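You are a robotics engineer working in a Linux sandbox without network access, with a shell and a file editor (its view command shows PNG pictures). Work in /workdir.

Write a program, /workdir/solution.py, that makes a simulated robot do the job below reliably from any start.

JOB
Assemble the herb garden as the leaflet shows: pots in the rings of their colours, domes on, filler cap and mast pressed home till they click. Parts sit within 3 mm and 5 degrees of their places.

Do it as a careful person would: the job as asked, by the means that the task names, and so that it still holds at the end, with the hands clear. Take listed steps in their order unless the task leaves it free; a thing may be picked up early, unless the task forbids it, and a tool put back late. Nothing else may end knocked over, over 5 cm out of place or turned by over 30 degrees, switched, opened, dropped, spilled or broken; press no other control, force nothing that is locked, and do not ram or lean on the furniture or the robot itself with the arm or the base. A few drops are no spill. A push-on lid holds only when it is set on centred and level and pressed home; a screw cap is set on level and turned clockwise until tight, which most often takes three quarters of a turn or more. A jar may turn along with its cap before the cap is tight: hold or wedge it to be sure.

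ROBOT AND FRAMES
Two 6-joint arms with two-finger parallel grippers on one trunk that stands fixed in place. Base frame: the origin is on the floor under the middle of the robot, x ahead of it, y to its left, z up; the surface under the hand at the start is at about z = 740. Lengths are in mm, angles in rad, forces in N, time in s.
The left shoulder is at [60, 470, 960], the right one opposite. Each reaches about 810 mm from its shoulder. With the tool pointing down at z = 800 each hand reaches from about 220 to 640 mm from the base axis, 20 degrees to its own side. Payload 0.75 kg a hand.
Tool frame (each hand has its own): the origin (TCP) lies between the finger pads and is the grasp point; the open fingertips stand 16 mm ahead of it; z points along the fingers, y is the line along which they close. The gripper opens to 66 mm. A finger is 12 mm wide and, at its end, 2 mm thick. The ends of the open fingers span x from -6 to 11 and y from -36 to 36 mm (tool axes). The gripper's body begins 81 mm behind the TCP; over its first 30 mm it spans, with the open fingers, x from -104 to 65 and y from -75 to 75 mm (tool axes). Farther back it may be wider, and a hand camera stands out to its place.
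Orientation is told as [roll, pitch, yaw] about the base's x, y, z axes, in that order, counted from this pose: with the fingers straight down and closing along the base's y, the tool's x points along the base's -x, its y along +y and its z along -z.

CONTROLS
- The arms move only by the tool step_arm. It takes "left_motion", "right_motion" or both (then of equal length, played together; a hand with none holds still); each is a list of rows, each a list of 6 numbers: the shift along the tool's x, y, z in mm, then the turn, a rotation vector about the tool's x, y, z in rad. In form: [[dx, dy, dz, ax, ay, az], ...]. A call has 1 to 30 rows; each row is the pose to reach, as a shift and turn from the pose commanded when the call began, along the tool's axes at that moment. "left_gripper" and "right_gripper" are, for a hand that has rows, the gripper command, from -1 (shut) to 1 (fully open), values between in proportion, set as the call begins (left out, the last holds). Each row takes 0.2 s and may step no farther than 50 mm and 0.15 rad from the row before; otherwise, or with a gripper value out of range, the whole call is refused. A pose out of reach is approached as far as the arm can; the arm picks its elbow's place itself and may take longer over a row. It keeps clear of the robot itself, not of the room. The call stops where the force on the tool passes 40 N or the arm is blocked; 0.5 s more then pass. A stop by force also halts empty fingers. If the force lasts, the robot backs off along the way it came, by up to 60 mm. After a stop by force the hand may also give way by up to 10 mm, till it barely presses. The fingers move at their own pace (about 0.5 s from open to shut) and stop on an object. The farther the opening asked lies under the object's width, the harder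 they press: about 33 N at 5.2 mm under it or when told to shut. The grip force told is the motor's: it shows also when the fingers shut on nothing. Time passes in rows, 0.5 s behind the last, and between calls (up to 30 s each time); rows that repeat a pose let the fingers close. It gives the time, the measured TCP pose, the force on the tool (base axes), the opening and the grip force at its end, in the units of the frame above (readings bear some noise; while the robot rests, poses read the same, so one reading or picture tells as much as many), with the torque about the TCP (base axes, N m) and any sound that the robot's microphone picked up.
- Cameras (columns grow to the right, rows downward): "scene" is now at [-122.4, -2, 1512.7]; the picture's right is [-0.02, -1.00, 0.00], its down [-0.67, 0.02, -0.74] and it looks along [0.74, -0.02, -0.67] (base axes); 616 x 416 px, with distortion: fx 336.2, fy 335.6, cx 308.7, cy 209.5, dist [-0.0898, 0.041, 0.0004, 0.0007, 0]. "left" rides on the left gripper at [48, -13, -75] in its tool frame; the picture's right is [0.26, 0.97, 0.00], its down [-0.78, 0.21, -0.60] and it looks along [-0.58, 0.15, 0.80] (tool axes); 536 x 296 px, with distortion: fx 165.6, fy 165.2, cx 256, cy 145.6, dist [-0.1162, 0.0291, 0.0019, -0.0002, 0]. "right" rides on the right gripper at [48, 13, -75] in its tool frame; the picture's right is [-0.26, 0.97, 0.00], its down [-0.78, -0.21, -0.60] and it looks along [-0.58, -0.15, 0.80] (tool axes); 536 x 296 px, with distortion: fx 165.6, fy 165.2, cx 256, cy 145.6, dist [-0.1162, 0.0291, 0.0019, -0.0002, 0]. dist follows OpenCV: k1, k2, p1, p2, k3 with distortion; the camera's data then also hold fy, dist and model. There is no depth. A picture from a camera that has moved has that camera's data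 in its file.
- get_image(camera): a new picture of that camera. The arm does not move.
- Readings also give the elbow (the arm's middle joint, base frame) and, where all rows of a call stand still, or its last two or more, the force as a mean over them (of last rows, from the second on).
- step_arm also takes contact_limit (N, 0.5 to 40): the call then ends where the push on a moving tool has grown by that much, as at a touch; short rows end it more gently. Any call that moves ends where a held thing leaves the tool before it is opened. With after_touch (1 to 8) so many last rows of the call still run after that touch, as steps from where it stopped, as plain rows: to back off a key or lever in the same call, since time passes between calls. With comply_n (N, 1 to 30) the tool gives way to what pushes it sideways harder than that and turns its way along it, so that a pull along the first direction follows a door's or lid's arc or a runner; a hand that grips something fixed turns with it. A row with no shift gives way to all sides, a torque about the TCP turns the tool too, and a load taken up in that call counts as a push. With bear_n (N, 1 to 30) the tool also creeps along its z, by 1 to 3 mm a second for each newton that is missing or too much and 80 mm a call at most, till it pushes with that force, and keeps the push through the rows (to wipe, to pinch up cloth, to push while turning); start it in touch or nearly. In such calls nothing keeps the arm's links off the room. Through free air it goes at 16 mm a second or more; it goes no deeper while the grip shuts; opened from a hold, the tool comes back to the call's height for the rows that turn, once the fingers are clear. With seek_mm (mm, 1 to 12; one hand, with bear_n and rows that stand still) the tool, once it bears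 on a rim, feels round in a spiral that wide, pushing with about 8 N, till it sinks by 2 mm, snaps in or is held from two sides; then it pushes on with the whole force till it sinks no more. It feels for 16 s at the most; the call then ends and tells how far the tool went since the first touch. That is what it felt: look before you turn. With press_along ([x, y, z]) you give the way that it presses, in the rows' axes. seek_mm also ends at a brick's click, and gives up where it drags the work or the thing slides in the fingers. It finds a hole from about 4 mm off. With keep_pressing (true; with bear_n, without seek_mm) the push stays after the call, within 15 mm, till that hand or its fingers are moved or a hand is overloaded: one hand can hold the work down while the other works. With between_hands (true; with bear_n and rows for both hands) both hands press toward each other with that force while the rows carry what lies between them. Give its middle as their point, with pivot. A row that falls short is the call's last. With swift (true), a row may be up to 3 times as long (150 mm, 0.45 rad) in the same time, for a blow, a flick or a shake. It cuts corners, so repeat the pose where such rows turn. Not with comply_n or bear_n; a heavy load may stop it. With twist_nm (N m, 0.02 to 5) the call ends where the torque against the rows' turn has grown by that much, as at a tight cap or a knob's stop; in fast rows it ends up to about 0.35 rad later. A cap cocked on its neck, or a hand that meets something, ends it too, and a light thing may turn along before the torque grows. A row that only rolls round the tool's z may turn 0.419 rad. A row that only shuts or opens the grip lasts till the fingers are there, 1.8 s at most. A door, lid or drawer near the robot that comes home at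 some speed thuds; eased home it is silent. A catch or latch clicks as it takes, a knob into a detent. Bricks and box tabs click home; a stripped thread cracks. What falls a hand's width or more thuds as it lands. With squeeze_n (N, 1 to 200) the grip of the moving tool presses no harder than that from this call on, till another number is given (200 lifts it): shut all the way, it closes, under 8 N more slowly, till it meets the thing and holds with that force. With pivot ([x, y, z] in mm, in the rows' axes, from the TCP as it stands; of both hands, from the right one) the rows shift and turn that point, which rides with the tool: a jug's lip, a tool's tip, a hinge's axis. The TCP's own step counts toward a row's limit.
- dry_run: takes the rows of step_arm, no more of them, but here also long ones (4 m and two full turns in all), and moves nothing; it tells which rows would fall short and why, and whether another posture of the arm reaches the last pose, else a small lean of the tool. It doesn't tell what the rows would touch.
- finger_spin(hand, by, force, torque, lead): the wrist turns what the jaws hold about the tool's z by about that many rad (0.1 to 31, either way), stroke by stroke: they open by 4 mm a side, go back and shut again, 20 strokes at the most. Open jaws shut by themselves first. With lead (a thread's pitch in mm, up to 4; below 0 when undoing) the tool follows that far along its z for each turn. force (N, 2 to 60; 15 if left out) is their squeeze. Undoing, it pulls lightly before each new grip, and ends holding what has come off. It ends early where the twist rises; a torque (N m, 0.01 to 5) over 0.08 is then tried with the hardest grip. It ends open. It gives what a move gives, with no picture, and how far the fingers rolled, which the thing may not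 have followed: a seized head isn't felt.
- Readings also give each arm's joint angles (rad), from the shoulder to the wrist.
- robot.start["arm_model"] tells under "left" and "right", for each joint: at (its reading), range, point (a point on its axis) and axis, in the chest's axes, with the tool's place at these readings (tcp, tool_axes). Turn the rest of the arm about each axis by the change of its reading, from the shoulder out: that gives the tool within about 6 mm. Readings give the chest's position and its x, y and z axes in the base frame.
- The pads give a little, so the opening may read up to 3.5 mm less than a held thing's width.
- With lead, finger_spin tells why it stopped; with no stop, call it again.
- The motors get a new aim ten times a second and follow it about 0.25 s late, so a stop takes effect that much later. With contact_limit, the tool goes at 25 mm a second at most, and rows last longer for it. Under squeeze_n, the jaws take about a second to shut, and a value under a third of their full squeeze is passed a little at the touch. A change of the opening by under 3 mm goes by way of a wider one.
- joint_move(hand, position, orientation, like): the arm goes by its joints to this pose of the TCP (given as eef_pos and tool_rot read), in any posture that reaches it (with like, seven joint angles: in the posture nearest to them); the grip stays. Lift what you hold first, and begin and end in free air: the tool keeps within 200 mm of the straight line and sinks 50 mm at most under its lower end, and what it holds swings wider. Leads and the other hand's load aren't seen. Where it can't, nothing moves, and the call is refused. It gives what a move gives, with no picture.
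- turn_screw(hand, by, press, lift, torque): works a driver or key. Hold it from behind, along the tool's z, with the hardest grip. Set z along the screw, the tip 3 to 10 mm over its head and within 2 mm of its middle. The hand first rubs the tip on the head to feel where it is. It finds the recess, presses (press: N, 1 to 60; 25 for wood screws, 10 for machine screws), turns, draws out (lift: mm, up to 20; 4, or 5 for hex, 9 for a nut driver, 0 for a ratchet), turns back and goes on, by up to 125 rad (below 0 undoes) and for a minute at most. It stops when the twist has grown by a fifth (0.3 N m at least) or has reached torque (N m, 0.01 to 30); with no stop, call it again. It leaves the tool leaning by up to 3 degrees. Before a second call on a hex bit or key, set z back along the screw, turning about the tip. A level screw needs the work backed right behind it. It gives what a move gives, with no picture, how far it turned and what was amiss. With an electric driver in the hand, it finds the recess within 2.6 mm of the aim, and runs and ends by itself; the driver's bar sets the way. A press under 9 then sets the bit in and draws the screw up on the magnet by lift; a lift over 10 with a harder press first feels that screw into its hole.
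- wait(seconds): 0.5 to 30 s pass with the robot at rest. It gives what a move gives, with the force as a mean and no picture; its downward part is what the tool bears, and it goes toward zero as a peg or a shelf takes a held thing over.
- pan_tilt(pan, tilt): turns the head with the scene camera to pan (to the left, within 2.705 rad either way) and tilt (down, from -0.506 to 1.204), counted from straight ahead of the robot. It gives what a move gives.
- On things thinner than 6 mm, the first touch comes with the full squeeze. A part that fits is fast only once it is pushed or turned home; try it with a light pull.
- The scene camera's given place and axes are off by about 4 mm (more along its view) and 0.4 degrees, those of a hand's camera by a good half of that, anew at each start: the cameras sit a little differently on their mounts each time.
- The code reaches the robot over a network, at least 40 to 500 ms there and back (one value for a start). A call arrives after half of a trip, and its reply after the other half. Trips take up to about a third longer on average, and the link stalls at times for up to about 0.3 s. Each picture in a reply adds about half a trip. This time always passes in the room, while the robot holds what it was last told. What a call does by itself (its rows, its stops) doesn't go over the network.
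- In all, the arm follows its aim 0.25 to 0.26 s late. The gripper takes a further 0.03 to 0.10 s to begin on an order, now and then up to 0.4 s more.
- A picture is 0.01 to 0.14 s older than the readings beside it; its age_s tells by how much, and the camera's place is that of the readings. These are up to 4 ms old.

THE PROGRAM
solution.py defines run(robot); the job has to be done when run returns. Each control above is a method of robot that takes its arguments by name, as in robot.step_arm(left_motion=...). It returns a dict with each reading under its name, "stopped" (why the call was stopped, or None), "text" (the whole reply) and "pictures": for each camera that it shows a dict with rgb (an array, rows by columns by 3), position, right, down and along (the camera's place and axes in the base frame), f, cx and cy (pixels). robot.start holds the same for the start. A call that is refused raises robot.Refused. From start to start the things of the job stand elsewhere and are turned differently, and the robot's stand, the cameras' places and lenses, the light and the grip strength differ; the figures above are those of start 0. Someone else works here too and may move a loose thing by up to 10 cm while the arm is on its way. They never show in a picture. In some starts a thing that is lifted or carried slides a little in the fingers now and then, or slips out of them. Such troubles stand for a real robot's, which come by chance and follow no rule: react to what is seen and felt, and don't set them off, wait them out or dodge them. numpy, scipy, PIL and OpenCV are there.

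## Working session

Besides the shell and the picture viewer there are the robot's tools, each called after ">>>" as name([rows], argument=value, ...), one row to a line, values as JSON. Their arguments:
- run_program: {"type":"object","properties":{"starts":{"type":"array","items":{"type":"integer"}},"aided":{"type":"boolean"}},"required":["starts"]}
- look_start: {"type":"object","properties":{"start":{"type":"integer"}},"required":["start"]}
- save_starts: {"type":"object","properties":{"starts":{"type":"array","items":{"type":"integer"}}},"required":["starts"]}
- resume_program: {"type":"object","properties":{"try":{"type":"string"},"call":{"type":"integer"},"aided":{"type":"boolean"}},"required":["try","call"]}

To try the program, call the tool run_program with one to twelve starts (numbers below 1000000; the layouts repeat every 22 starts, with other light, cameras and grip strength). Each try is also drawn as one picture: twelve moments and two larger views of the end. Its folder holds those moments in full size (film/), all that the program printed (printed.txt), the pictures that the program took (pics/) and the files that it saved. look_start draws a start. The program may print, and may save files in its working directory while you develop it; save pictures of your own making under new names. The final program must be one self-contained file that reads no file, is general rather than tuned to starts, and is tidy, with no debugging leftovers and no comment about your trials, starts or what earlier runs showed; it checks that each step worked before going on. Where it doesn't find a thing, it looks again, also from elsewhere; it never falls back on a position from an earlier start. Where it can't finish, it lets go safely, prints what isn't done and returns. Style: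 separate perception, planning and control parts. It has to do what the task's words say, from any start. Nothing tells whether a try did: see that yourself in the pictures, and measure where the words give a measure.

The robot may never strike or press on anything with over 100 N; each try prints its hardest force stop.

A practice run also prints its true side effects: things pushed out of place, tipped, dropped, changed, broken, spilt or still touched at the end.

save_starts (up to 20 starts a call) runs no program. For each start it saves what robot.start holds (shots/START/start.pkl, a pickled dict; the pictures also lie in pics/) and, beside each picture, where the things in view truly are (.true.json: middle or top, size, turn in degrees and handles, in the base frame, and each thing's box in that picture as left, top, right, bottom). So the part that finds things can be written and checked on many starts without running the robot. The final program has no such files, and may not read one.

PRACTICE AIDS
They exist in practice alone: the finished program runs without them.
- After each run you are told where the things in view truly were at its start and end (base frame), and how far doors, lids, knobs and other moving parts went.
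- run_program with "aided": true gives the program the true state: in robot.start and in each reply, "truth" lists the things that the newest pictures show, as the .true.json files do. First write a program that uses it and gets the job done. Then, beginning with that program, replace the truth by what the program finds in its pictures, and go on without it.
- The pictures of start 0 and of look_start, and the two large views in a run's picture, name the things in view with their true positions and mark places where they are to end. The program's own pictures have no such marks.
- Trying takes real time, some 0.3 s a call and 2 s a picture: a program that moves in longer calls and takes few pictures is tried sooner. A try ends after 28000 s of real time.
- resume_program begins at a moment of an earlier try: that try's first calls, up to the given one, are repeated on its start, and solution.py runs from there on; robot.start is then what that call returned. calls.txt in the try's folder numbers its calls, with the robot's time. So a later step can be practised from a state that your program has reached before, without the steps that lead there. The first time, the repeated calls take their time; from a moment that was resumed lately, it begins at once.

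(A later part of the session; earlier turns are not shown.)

```bash
cd /workdir; wc -l src/*; ls dev runs | head -150
```

```text
   156 src/a_geometry.py
   137 src/b_shape.py
   282 src/c_parts.py
   211 src/d_view.py
    37 src/e_handcam.py
    87 src/e_layout.py
   150 src/e_survey.py
    63 src/f_kinematics.py
   153 src/g_routes.py
    51 src/h_calibration.py
   163 src/i_choices.py
   174 src/m_arm.py
   131 src/m_body.py
   144 src/n_fitting.py
   269 src/p_job.py
     4 src/z_run.py
  2212 total
dev:
base.py
bench1.py
build.sh
cal.pkl
cal1.py
cal2.py
cal3.py
calls.py
cfg.py
devlib.py
e1.py
e2.py
e3.py
e4.py
e5.py
e6.py
e7.py
e_drop.py
e_slip.py
ed1.py
ed2.py
ed2b.py
ed3.py
ed4.py
ed5.py
ed6.py
ed7.py
ed8.py
ed9.py
explib.py
f1.py
finger.py
finger2.py
geo1.py
geo10.py
geo11.py
geo2.py
geo3.py
geo4.py
geo5.py
geo6.py
geo7.py
geo8.py
geo9.py
jd.py
k1.py
kinfit.py
lag.py
lg.sh
m1.py
plan1.py
plot.py
q1.py
q10.py
q11.py
q12.py
q13.py
q14.py
q15.py
q16.py
q17.py
q18.py
q19.py
q2.py
q20.py
q21.py
q22.py
q23.py
q24.py
q3.py
q4.py
q5.py
q6.py
q7.py
q8.py
q9.py
r1.py
r2.py
res.sh
s1.py
s2.py
s3.py
s3.txt
s3sum.py
s4.py
s5.py
s6.py
s7.py
s8.py
scenes.pkl
shapefit.py
slides.py
sub.py
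summ.py
t1.py
t2.py
t3.py
t4.py
t9.py
u1.py
u10.py
u2.py
u3.py
u4.py
u5.py
u6.py
u7.py
u8.py
u9.py
vf.py
vp.py
w1.py
w2.py
w3.py
w4.py
w5.py

runs:
003_start1
004_start0
005_start0
006_start0
007_start0
008_start1
009_start0
009_start16
009_start21
009_start5
010_start0
010_start10
010_start15
011_start10
012_start10
012_start13
013_start10
013_start13
013_start5
014_start1
014_start14
014_start15
014_start2
014_start21
014_start7
015_start14
016_start14
017_start14
018_start14
019_start1
019_start11
```

```bash
cd /workdir/src; cat a_*.py b_*.py c_*.py
```

```text
"""Assembles the herb garden: float, deck, filler cap, pots, domes, mast, lamp.

The file has five parts: geometry, part models, perception, planning, control.
Lengths are in mm and angles in rad. A pose is a 4 x 4 matrix.
"""
import itertools
import re
from functools import cached_property

import cv2
import numpy as np
from scipy.linalg import block_diag
from scipy.spatial import ConvexHull
from scipy.spatial.distance import cdist
from scipy.spatial.transform import Rotation

# ======================================================================
# Geometry
# ======================================================================

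TABLE_Z = 740.0
X, Y, Z = np.eye(3)
DEG = np.pi / 180
FINGERS_DOWN = np.diag([-1.0, 1, -1])


def norm(v):
    return float(np.linalg.norm(v))


def unit(v):
    v = np.asarray(v, float)
    return v / np.maximum(np.linalg.norm(v, axis=-1, keepdims=True), 1e-12)


def wrap(angle, period=2 * np.pi):
    return (angle + period / 2) % period - period / 2


def rot(vector):
    return cv2.Rodrigues(np.asarray(vector, float))[0]


def rotvec(matrix):
    return Rotation.from_matrix(matrix).as_rotvec()


def pose(position=(0, 0, 0), rotation=None):
    out = np.eye(4)
    out[:3, 3] = position
    if rotation is not None:
        out[:3, :3] = rotation
    return out


def upright(x, y, z=TABLE_Z, yaw=0.0):
    return pose((x, y, z), rot(Z * yaw))


def leaning(position, heading, lean, spin=0.0):
    """A tool pose whose fingers lean from straight down toward the heading."""
    return pose(position, rot(Z * heading) @ rot(-Y * lean) @ rot(Z * spin) @ FINGERS_DOWN)


def inv(T):
    return pose(-T[:3, :3].T @ T[:3, 3], T[:3, :3].T)


def apply(T, points):
    return np.asarray(points, float) @ T[:3, :3].T + T[:3, 3]


def shifted(T, vector):
    return pose(T[:3, 3] + vector, T[:3, :3])


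def lifted(T, height):
    return shifted(T, Z * height)


def nudged(T, twist):
    """T shifted by twist[:3] and turned about its origin by twist[3:] (outer axes)."""
    return pose(T[:3, 3] + twist[:3], rot(twist[3:]) @ T[:3, :3])


def twist_between(A, B):
    return np.r_[B[:3, 3] - A[:3, 3], rotvec(B[:3, :3] @ A[:3, :3].T)]


def yaw_of(T):
    return float(np.arctan2(T[1, 0] - T[0, 1], T[0, 0] + T[1, 1]))


def tilt_of(T):
    return float(np.arccos(np.clip(T[2, 2], -1, 1)))


def levelled(T, z=None):
    return upright(T[0, 3], T[1, 3], T[2, 3] if z is None else z, yaw_of(T))


def slid(T, target):
    """T after a level shift and a turn about the vertical have brought it to the target."""
    return pose((*target[:2, 3], T[2, 3]), rot(Z * twist_between(T, target)[5]) @ T[:3, :3])


def slack_of(shift, lift, tilt, yaw):
    """The root covariance of a pose from spreads in mm and degrees."""
    return np.diag([shift, shift, lift, tilt * DEG, tilt * DEG, yaw * DEG])


def turn_between(a, b):
    """The smallest rotation that takes direction a to direction b."""
    axis = np.cross(a, b)
    return rot(unit(axis) * np.arctan2(norm(axis), a @ b))


def lattice(xs, ys, zs):
    return np.array(list(itertools.product(xs, ys, zs)), float)


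def hoop(radius, z, centre=(0, 0)):
    return [(centre[0] + radius * np.cos(a), centre[1] + radius * np.sin(a), z) for a in np.arange(10) * np.pi / 5]


class Solid:
    """A convex body, given by points on it."""

    def __init__(self, points):
        self.points = np.asarray(points, float)
        planes = ConvexHull(self.points).equations
        self.planes = planes[np.unique(planes.round(4), axis=0, return_index=True)[1]]

    def distance(self, points):
        """A lower bound of each point's distance; below zero inside."""
        return (self.planes[:, :3] @ points.T + self.planes[:, 3:]).max(0)

    def hides(self, points, eye, grow):
        start = self.planes[:, :3] @ eye + self.planes[:, 3] - grow
        rate = (points - eye) @ self.planes[:, :3].T
        rate = np.where(np.abs(rate) < 1e-9, 1e-9, rate)
        crossing = -start / rate
        enter = np.where(rate < 0, crossing, 0.0).max(1).clip(0)
        leave = np.where(rate > 0, crossing, 1.0).min(1).clip(None, 1)
        return enter < leave


def box(xs, ys, zs):
    return Solid(lattice(xs, ys, zs))


def lathe(profile, centre=(0, 0)):
    """The convex body of revolution through the (radius, height) pairs."""
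    turns = np.arange(16) * np.pi / 8
    return Solid([(centre[0] + r * np.cos(a), centre[1] + r * np.sin(a), z)
                  for r, z in profile for a in turns])


# ======================================================================
# Part models
# ======================================================================

# Weights on log(red, green, blue): the value drops when one leaves a face of that colour.
TINT = {
    "bright": (1.0, 1.0, 1.0),
    "dark": (-0.7, -0.7, -0.7),
    "rim": (3.0, -1.0, 1.0),
    "pale": (5.0, -4.0, 0.0),
    "green": (-2.0, 2.5, -1.2),
    "yellow": (1.0, 0.7, -1.7),
    "purple": (1.0, -2.4, 1.2),
    "blue": (-1.5, 0.0, 1.5),
    "orange": (2.0, -0.8, -1.2),
    "any": (0.0, 0.0, 0.0),
}


class Shape:
    """The edges that a camera can see on a part, and the solids that make it up.

    The part's origin is the middle of its foot, with z up.
    """

    def __init__(self, spacing):
        self.spacing = spacing
        self.edges = []
        self.creases = []
        self.flanks = []
        self.solids = []
        self.marks = []

    def _add(self, points, tangents, outward, tint, weight):
        points, tangents, outward, tint = np.broadcast_arrays(
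            points, tangents, outward, np.array(TINT[tint]))
        return np.c_[points, tangents, outward, tint, np.full(len(points), weight)]

    def _segment(self, a, b, outward, tint, weight):
        a, b = np.array(a, float), np.array(b, float)
        count = max(3, int(norm(b - a) / self.spacing))
        points = a + (b - a) * (np.arange(count)[:, None] + 0.5) / count
        return self._add(points, unit(b - a), outward, tint, weight)

    def line(self, a, b, outward, tint, weight=1.0):
        """The border of a face with that tint; outward points away from the face."""
        self.edges.append(self._segment(a, b, outward, tint, weight))

    def rectangle(self, xs, ys, z, tint, side=1, corner=1.0, weight=1.0):
        """A level rectangle with the tinted face inside (side 1) or outside (side -1)."""
        for x, y, sign in zip(xs, ys, (-side, side)):
            self.line((x, ys[0] + corner, z), (x, ys[1] - corner, z), sign * X, tint, weight)
            self.line((xs[0] + corner, y, z), (xs[1] - corner, y, z), sign * Y, tint, weight)

    def block(self, xs, ys, zs, tint, rounding=0.0, weight=1.0, ridged=False):
        """A solid box. Unless it is ridged, its faces look alike and only its outline shows."""
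        limits = np.array([xs, ys, zs]) + np.array([rounding, -rounding])
        for along, i, j in itertools.product(range(3), (0, 1), (0, 1)):
            first, second = (along + 1) % 3, (along + 2) % 3
            ends = limits.T.copy()
            ends[:, first], ends[:, second] = limits[first, i], limits[second, j]
            faces = np.eye(3)[[first, second]] * [[2 * i - 1], [2 * j - 1]]
            self.creases.append((self._segment(*ends, faces.sum(0), tint, weight), faces, rounding, ridged))
        self.solids.append(box(*limits + 0.7 * np.array([-rounding, rounding])))

    def circle(self, radius, z, tint, side=1, centre=(0, 0), weight=1.0):
        count = max(16, int(2 * np.pi * radius / self.spacing))
        turns = np.arange(count) * 2 * np.pi / count
        radial = np.c_[np.cos(turns), np.sin(turns), 0 * turns]
        self.edges.append(self._add(radial * radius + (*centre, z), np.cross(Z, radial),
                                    side * radial, tint, weight))

    def flank(self, low, high, tint, centre=(0, 0), weight=1.0):
        """The two outlines of a cone between two (radius, height) pairs."""
        self.flanks.append((low, high, tint, np.array([*centre, 0.0]), weight))

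    def mark(self, colour, weight, *points):
        """Points at which a picture shows that colour; with a weight below zero, where it does not."""
        self.marks.append((colour, weight, np.vstack(points).astype(float)))

    def seen_from(self, eye):
        """Rows of point, tangent, outward direction, tint and weight, and which are in sight."""
        rows = list(self.edges)
        for edge, faces, rounding, ridged in self.creases:
            facing = unit(faces @ (eye - edge[0, :3]))
            if facing.prod() < 0 or (ridged and facing.min() > 0.3):
                rows.append(np.c_[edge[:, :3] + rounding * unit(np.abs(facing[::-1]) @ faces), edge[:, 3:]])
        for (r0, z0), (r1, z1), tint, centre, weight in self.flanks:
            off = eye - centre
            radius_at_eye = r0 + (r1 - r0) * (off[2] - z0) / (z1 - z0)
            spread = np.arccos(np.clip(radius_at_eye / max(norm(off[:2]), 1e-6), -1, 1))
            for sign in (-1, 1):
                angle = np.arctan2(off[1], off[0]) + sign * spread
                radial = np.array([np.cos(angle), np.sin(angle), 0])
                rows.append(self._segment(centre + radial * r0 + Z * z0, centre + radial * r1 + Z * z1,
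                                          radial, tint, weight * (0.05 < spread < np.pi - 0.05)))
        rows = np.vstack(rows)
        return rows, ~self.hides(rows[:, :3], eye, -0.4) & (rows[:, 12] > 0)

    def hull_points(self):
        """Points on the solids, close enough together to test for contact."""
        points = [solid.points for solid in self.solids]
        for solid in self.solids:
            points += [np.linspace(a, b, int(norm(b - a) / 15) + 2)
                       for a, b in itertools.combinations(solid.points, 2)
                       if len(solid.points) == 8 and np.count_nonzero(a - b) == 1]
        return np.unique(np.vstack(points), axis=0)

    @cached_property
    def bounds(self):
        points = np.vstack([solid.points for solid in self.solids])
        return points.min(0), points.max(0)

    def lowest(self, T):
        return min(apply(T, solid.points)[:, 2].min() for solid in self.solids)

    def middle(self, T):
        return apply(T, np.mean(self.bounds, axis=0))

    def resting(self, tilt):
        """The pose in which the shape rests on the table at the origin, tipped about its x axis (degrees)."""
        T = pose(rotation=rot(X * tilt * DEG))
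        return shifted(T, (0, -self.middle(T)[1], TABLE_Z - self.lowest(T)) if tilt else TABLE_Z * Z)

    def width_at(self, point, direction):
        """How thick the shape is along a line through the point."""
        steps = np.arange(-40, 40, 0.5)
        line = point + np.outer(steps, direction)
        return 0.5 * np.any([solid.distance(line) < 0 for solid in self.solids], axis=0).sum()

    def hides(self, points, eye, grow):
        hidden = np.zeros(len(points), bool)
        for solid in self.solids:
            hidden |= solid.hides(points, eye, grow)
        return hidden


# A finger as convex pieces in the tool frame, with y counted outward from its pad.
FINGER = [
    Solid([(x, y, 15.6) for x in (-1.2, 8.4) for y in (0, 3.2)]
          + [(x, y, z) for x, z in ((-25, -52), (20, -40)) for y in (5.5, 26.5)]),
    Solid([(16 + 10.5 * np.cos(a), y, -50 + 10.5 * np.sin(a))
           for a in np.arange(12) * np.pi / 6 for y in (6.5, 26.6)]),
    box((-18.5, 19), (7, 26.5), (-85, -45)),
]


def finger_outline(opening):
    """The straight stretches of both fingers' outlines, as a hand's camera sees them."""
    shape = Shape(2.0)
    stretches = [((-1.24, -0.27, 15), (-23.81, 5.95, -48), (-1, -0.5, 0)),
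                 ((-0.24, -0.27, 15.71), (7.7, -0.27, 15.71), (0, -1, 0)),
                 ((8.7, 3.04, 15), (16.29, 18.1, -22), (1, 0, 0.3)),
                 ((-18.14, 7.3, -59), (-18.14, 7.3, -66), (-1, -0.5, 0)),
                 ((25.52, 14, -44), (25.52, 25, -44), (1, 0, 1))]
    for mirror in ((1, 1, 1), (1, -1, 1)):
        for a, b, outward in stretches:
            shape.line((a + Y * opening / 2) * mirror, (b + Y * opening / 2) * mirror,
                       np.multiply(outward, mirror), "dark")
    return shape


RIM_Z = 72.0
LEDGE_Z = 62.0
GAUGE_XY = (104.0, 30.0)
SOCKET_XY = (0.0, 88.0)
NECK_XY = (104.0, -28.0)
RING_XY = {"green": (-92.0, 14.0), "yellow": (-26.0, 14.0), "purple": (40.0, 14.0)}
DECK_TOP = 6.0
HANDLE_XY = (-26.0, -40.0)
TENON_Z = 200.0


def trough_shape():
    shape = Shape(4.0)
    shape.rectangle((-140, 140), (-70, 70), RIM_Z, "rim", corner=10)
    shape.rectangle((-133, 133), (-63, 63), RIM_Z, "bright", side=-1, corner=3)
    shape.rectangle((-140, 140), (-70, 70), 0, "pale", corner=10, weight=0.5)
    shape.line((-19, 107, RIM_Z), (19, 107, RIM_Z), Y, "rim")
    shape.rectangle((-8.5, 8.5), (79.5, 96.5), RIM_Z, "bright", side=-1, weight=2)
    shape.circle(16.2, 22.4, "bright", side=-1, centre=GAUGE_XY, weight=0.5)
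    shape.circle(19.2, 22.4, "bright", centre=GAUGE_XY, weight=0.5)
    for side in (1, -1):
        shape.line((19 * side, 72, RIM_Z), (19 * side, 107, RIM_Z), side * X, "rim")
        for thickness, top in ((7, RIM_Z), (13, LEDGE_Z)):
            shape.solids += [box((140 * side, (140 - thickness) * side), (-70, 70), (0, top)),
                             box((-140, 140), (70 * side, (70 - thickness) * side), (0, top))]
    shape.solids += [box((-139, 139), (-69, 69), (-1, 3)), box((-19, 19), (70, 107), (0, RIM_Z))]
    along = np.linspace(-130, 130, 7)
    shape.mark("pale", 2, lattice(along, (-60, -20, 20, 60), (RIM_Z,)), lattice(along, (-66,), (12,)))
    shape.mark("table", 1, lattice(along, (-86,), (0,)), lattice((-156, 156), (-20, 20, 60), (RIM_Z,)))
    shape.mark("table", 0.3, lattice((-120, -80, -45, 45, 80, 120), (84,), (RIM_Z,)))
    return shape


def deck_shape():
    shape = Shape(4.0)
    shape.block((-132.3, 132.3), (-62.1, 62.1), (0.7, DECK_TOP), "pale")
    for colour, centre in RING_XY.items():
        shape.circle(32, DECK_TOP + 0.3, colour, centre=centre)
        shape.circle(24.9, DECK_TOP + 0.3, colour, side=-1, centre=centre, weight=0.5)
    shape.circle(6.9, DECK_TOP, "bright", side=-1, centre=GAUGE_XY, weight=2)
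    shape.circle(9, 18, "bright", side=-1, centre=NECK_XY, weight=2)
    shape.circle(12.9, DECK_TOP, "dark", centre=NECK_XY)
    x, y = HANDLE_XY
    shape.solids += [box((x - 30, x + 30), (y - 6, y + 6), (DECK_TOP, 30)),
                     lathe([(12.6, DECK_TOP), (12.6, 15), (11, 18)], NECK_XY)]
    along = np.linspace(-122, 122, 7)
    shape.mark("pale", 2, lattice(along, (-54, -30, 55), (DECK_TOP,)), lattice((84, 122), (0, 30), (DECK_TOP,)))
    shape.mark("table", 1, lattice(along, (-76, 76), (0,)), lattice((-146, 146), (-45, 0, 45), (0,)))
    shape.mark("pale", -1, *(hoop(14, DECK_TOP, centre) for centre in RING_XY.values()))
    return shape


def pot_shape(colour):
    shape = Shape(2.5)
    shape.circle(27.5, 57.5, "any")
    shape.circle(24.5, 58, "dark")
    shape.circle(27.5, 46, "any", weight=0.5)
    shape.circle(19.2, 0, colour)
    shape.flank((27.5, 46), (27.5, 57.5), colour)
    shape.flank((19.2, 0), (23.1, 46), colour)
    shape.solids += [lathe([(27.5, 46), (27.5, 58)]), lathe([(19.2, 0), (23.1, 46)]),
                     lathe([(8, 58), (15, 63), (15, 70), (8, 75)])]
    shape.mark(colour, 2, hoop(12, 4))
    shape.mark(colour, 1, hoop(25, 50))
    shape.mark(colour, -2, hoop(62, 30))
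    return shape


def cap_shape():
    shape = Shape(2.0)
    shape.circle(18, 0, "blue")
    shape.circle(13.7, 0, "dark", weight=2)
    shape.circle(17.5, 17, "any")
    shape.flank((18, 0), (18, 16), "blue")
    shape.solids += [lathe([(18, 0), (18, 16), (17.5, 17)])]
    shape.mark("blue", 1, hoop(12, 4), hoop(12, 14))
    shape.mark("blue", -1, hoop(36, 9))
    return shape


def float_shape():
    shape = Shape(2.0)
    shape.circle(15, 0, "orange")
    shape.circle(15, 18, "any")
    shape.flank((15, 0), (15, 18), "orange")
    shape.flank((5, 18), (5, 66), "any")
    shape.flank((5, 66), (5, 78), "orange")
    shape.solids += [lathe([(15, 0), (15, 18)]), lathe([(5, 0), (5, 82)])]
    shape.mark("orange", 2, hoop(9, 5))
    shape.mark("pale", 1, lattice((0,), (0,), (36, 44, 52)))
    shape.mark("orange", 1, (0, 0, 74))
    shape.mark("orange", -2, hoop(34, 9))
    return shape


def dome_shape():
    shape = Shape(2.0)
    shape.circle(8.7, 43, "bright", weight=1.5)
    shape.circle(8.7, 39.3, "bright")
    shape.circle(24, 8, "bright")
    shape.circle(20.3, 8, "bright", side=-1)
    shape.circle(22.6, 0, "any", weight=0.3)
    shape.solids += [lathe([(23.5, 8), (23.5, 26), (8, 39)]), lathe([(8.7, 39.3), (8.7, 43)])]
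    shape.mark("glint", 1, hoop(3, 42))
    shape.mark("glint", 1, hoop(23, 9))
    shape.mark("glint", -1, hoop(31, 9))
    shape.mark("table", 0.5, hoop(46, 20))
    return shape


def mast_shape():
    shape = Shape(3.0)
    shape.block((-7.9, 7.9), (-7.9, 7.9), (0, TENON_Z), "any", weight=0.7, ridged=True)
    shape.block((-6.05, 6.05), (-6.05, 6.05), (TENON_Z - 2, 230), "dark", rounding=1.3, weight=2)
    shape.rectangle((-6.05, 6.05), (-6.05, 6.05), TENON_Z + 0.1, "dark", weight=3)
    along = np.linspace(10, 220, 8)
    shape.mark("table", -1, lattice((0,), (0,), along))
    shape.mark("table", 1, lattice((-22, 22), (0,), along))
    shape.mark("black", 0.3, (0, 0, 215))
    return shape


def holder_shape():
    shape = Shape(4.0)
    shape.block((-35, 35), (-35, 35), (0, 40), "pale")
    shape.mark("wood", 1, hoop(28, 6))
    shape.mark("table", -1, lattice((-29, 0, 29), (-29, 29), (4, 38)))
    shape.mark("table", 1, hoop(66, 20))
    shape.mark("wood", -1, hoop(66, 20))
    return shape


def leaflet_shape():
    shape = Shape(8.0)
    foot, top = np.array([210.0, 0, 0]), np.array([210.0, 168, 250])
    shape.line(foot * (-1, 1, 1), foot, -Y, "pale")
    for mirror in ((1, 1, 1), (-1, 1, 1)):
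        shape.line(foot * mirror, top * mirror, X * mirror, "bright")
    shape.solids += [Solid([corner * (side, 1, 1) for corner in (foot, top, top * (1, 1, 0)) for side in (1, -1)])]
    along = np.linspace(-198, 198, 9)
    shape.mark("pale", 2, lattice(along, (7,), (10,)), lattice(along, (40,), (60,)), lattice(along, (120,), (180,)))
    shape.mark("table", 1, lattice(along, (-18,), (0,)), lattice((-232, 232), (0, 30, 60, 90), (0,)))
    return shape


def lamp_shape():
    """The lamp's origin lies at the mouth of the hole in its collar."""
    shape = Shape(3.0)
    shape.block((-110.5, 110.5), (-94.7, -54.2), (0, 16.2), "dark", rounding=4.7)
    shape.block((-16, 16), (-16, 16), (0, 30), "dark", weight=2)
    shape.block((-11.8, 11.8), (-58.5, -13.5), (0, 18), "dark", rounding=1)
    shape.rectangle((-6.8, 6.8), (-6.8, 6.8), 30, "dark", weight=2)
    shape.circle(5.8, 16.6, "bright", centre=(87, -74.5))
    shape.rectangle((-101, 101), (-87, -62), -0.3, "bright")
    along = np.linspace(-102, 102, 8)
    shape.mark("black", 2, lattice(along, (-86, -64), (10,)))
    shape.mark("black", 1, lattice((-7, 7), (-34, -9, 9), (16,)))
    shape.mark("black", -2, lattice(along, (-115,), (8,)), lattice((-90, -50, 50, 90), (-24, 11), (8,)),
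               lattice((-128, 128), (-74,), (8,)))
    return shape


def block_shape(*solids):
    shape = Shape(1.0)
    shape.solids += solids
    return shape


def hand_shape(opening):
    return block_shape(box((-40, 40), (-75, 75), (-111, -81)), box((-104, 65), (-35, 35), (-220, -81)),
                       *(Solid((piece.points + Y * opening / 2) * (1, side, 1)) for piece in FINGER for side in (1, -1)))


STAND = block_shape(box((-400, 165), (-400, 400), (0, 915)))
TROUGH = trough_shape()
DECK = deck_shape()
POTS = {colour: pot_shape(colour) for colour in RING_XY}
CAP = cap_shape()
FLOAT = float_shape()
DOME = dome_shape()
MAST = mast_shape()
HOLDER = holder_shape()
LEAFLET = leaflet_shape()
LAMP = lamp_shape()

PINCH = np.array([3.0, 0, 9.0])


def grips_at(point, leans, heading=0.0):
    """Tool poses that pinch at the point, one for each lean (degrees), the best first."""
    return [leaning(point, heading, lean * DEG) @ pose(-PINCH) for lean in leans]


def both_rolls(point, leans, heading=0.0):
    """Those grips, and the same with the hand rolled over."""
    return grips_at(point, leans, heading) + grips_at(point, np.negative(leans), heading + np.pi)


class Part:
    """How a part is held and where it goes.

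    It looks the same after a turn by 1 / folds, sits at `seat` on its base,
    and first meets the base when it is `entry` above that seat.
    Where it hides its seat from the hand that holds it, the other hand watches: `watch` gives
    the point to look at, and the turns and leans (degrees) of the viewpoints.
    A tight part without a lead-in goes in corner first: `corner` gives that corner's
    x and y, and how far above the seat it meets the hole. A `loose` part has to be centred by hand.
    It can rest on the table at the `tilts` (degrees about its x axis, the steadiest first);
    the `spare_grips` serve only to move it or to turn it over.
    """

    def __init__(self, shape, hand, grips, folds, base, seat, entry, watch=None, corner=None,
                 loose=False, clicks=False, tilts=(0,), spare_grips=()):
        self.shape, self.hand, self.grips = shape, hand, grips
        self.turns = [upright(0, 0, 0, 2 * np.pi * k / folds) for k in range(folds)]
        self.base, self.seat, self.entry = base, pose(seat), entry
        self.watch, self.corner, self.loose, self.clicks = watch, corner, loose, clicks
        self.tilts, self.spare_grips = tilts, list(spare_grips)


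def grip_width(shape, grip):
    return shape.width_at(apply(grip, PINCH), grip[:3, 1])


ROUND = 24
PARTS = {
    "float": Part(FLOAT, "right", grips_at((0, 0, 70), (20, 30, 10, 40, 50)), ROUND, "trough", (*GAUGE_XY, 10), 12,
                  tilts=(0, 99, 90), spare_grips=both_rolls((0, 0, 11), (40, 52, 62, 95))),
    "deck": Part(DECK, "left", grips_at((*HANDLE_XY, 18), (15, 25, 5, 35)), 1, "trough", (0, 0, LEDGE_Z), 30,
                 watch=((80, 10, 15), (-20, 35), (30, 28)), corner=(132, 62, 10),
                 spare_grips=both_rolls((*HANDLE_XY, 18), (15, 35, 55), np.pi) + grips_at((*HANDLE_XY, 18), (45, 55))),
    "cap": Part(CAP, "right", grips_at((0, 0, 12), (15, 25, 5, 35, 45)), ROUND, "deck", (*NECK_XY, 6.3), 12,
                loose=True, clicks=True, tilts=(0, 90, 180),
                spare_grips=both_rolls((0, 0, 11), (35, 55)) + both_rolls((0, 0, 8.5), (90,))
                + both_rolls((0, 0, 6), (125, 145))),
    **{colour + " pot": Part(POTS[colour], "right", grips_at((0, 0, 57.5), (20, 30, 10, 40, 50)), ROUND,
                             "deck", (*xy, -40), 46, loose=True, tilts=(0, 80),
                             spare_grips=both_rolls((0, 0, 50), (35, 50, 65, 80))) for colour, xy in RING_XY.items()},
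    **{colour + " dome": Part(DOME, "right", grips_at((0, 0, 22), (25, 35, 15, 45, 5)), ROUND,
                              "deck", (*xy, 10.7), 8, corner=(-16, 16, 8), loose=True, tilts=(0, 180, 90),
                              spare_grips=both_rolls((0, 0, 16), (35, 55, 90, 125, 145)))
       for colour, xy in RING_XY.items()},
    "mast": Part(MAST, "right", grips_at((0, 0, 170), (45, 40, 50)) + grips_at((-3, 0, 170), (58,)), 4,
                 "trough", (*SOCKET_XY, 22), 50, watch=((0, 0, 58), (-20, 35), (35, 30)), clicks=True,
                 tilts=(90, 0), spare_grips=both_rolls((-3, 0, 115), (70, 90, 110))),
    "lamp": Part(LAMP, "left", grips_at((0, -30.5, 13.5), (45, 40, 49, 35), np.pi / 2)
                 + grips_at((-32, -74.5, 11), (35, 42, 25)), 1, "mast", (0, 0, TENON_Z), 30,
                 watch=((0, 0, 15), (-15, 32), (55, 32)), tilts=(0, -90, 170),
                 spare_grips=both_rolls((0, -30.5, 5), (135, 145, 190), np.pi / 2)
                 + both_rolls((0, -33.5, 12), (0, 20), np.pi / 2) + grips_at((0, -33.5, 14), (55,), np.pi / 2)),
}
# The grips by which a catch is pressed shut once more; the lamp's collar passes the push on to the mast.
PRESS_GRIPS = {"cap": PARTS["cap"].grips, "mast": PARTS["mast"].grips,
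               "lamp": grips_at((0, 0, 24), (35, 45, 52, 57), np.pi / 2)}
SHAPES = {"trough": TROUGH, "leaflet": LEAFLET, "holder": HOLDER, **{name: part.shape for name, part in PARTS.items()}}
```

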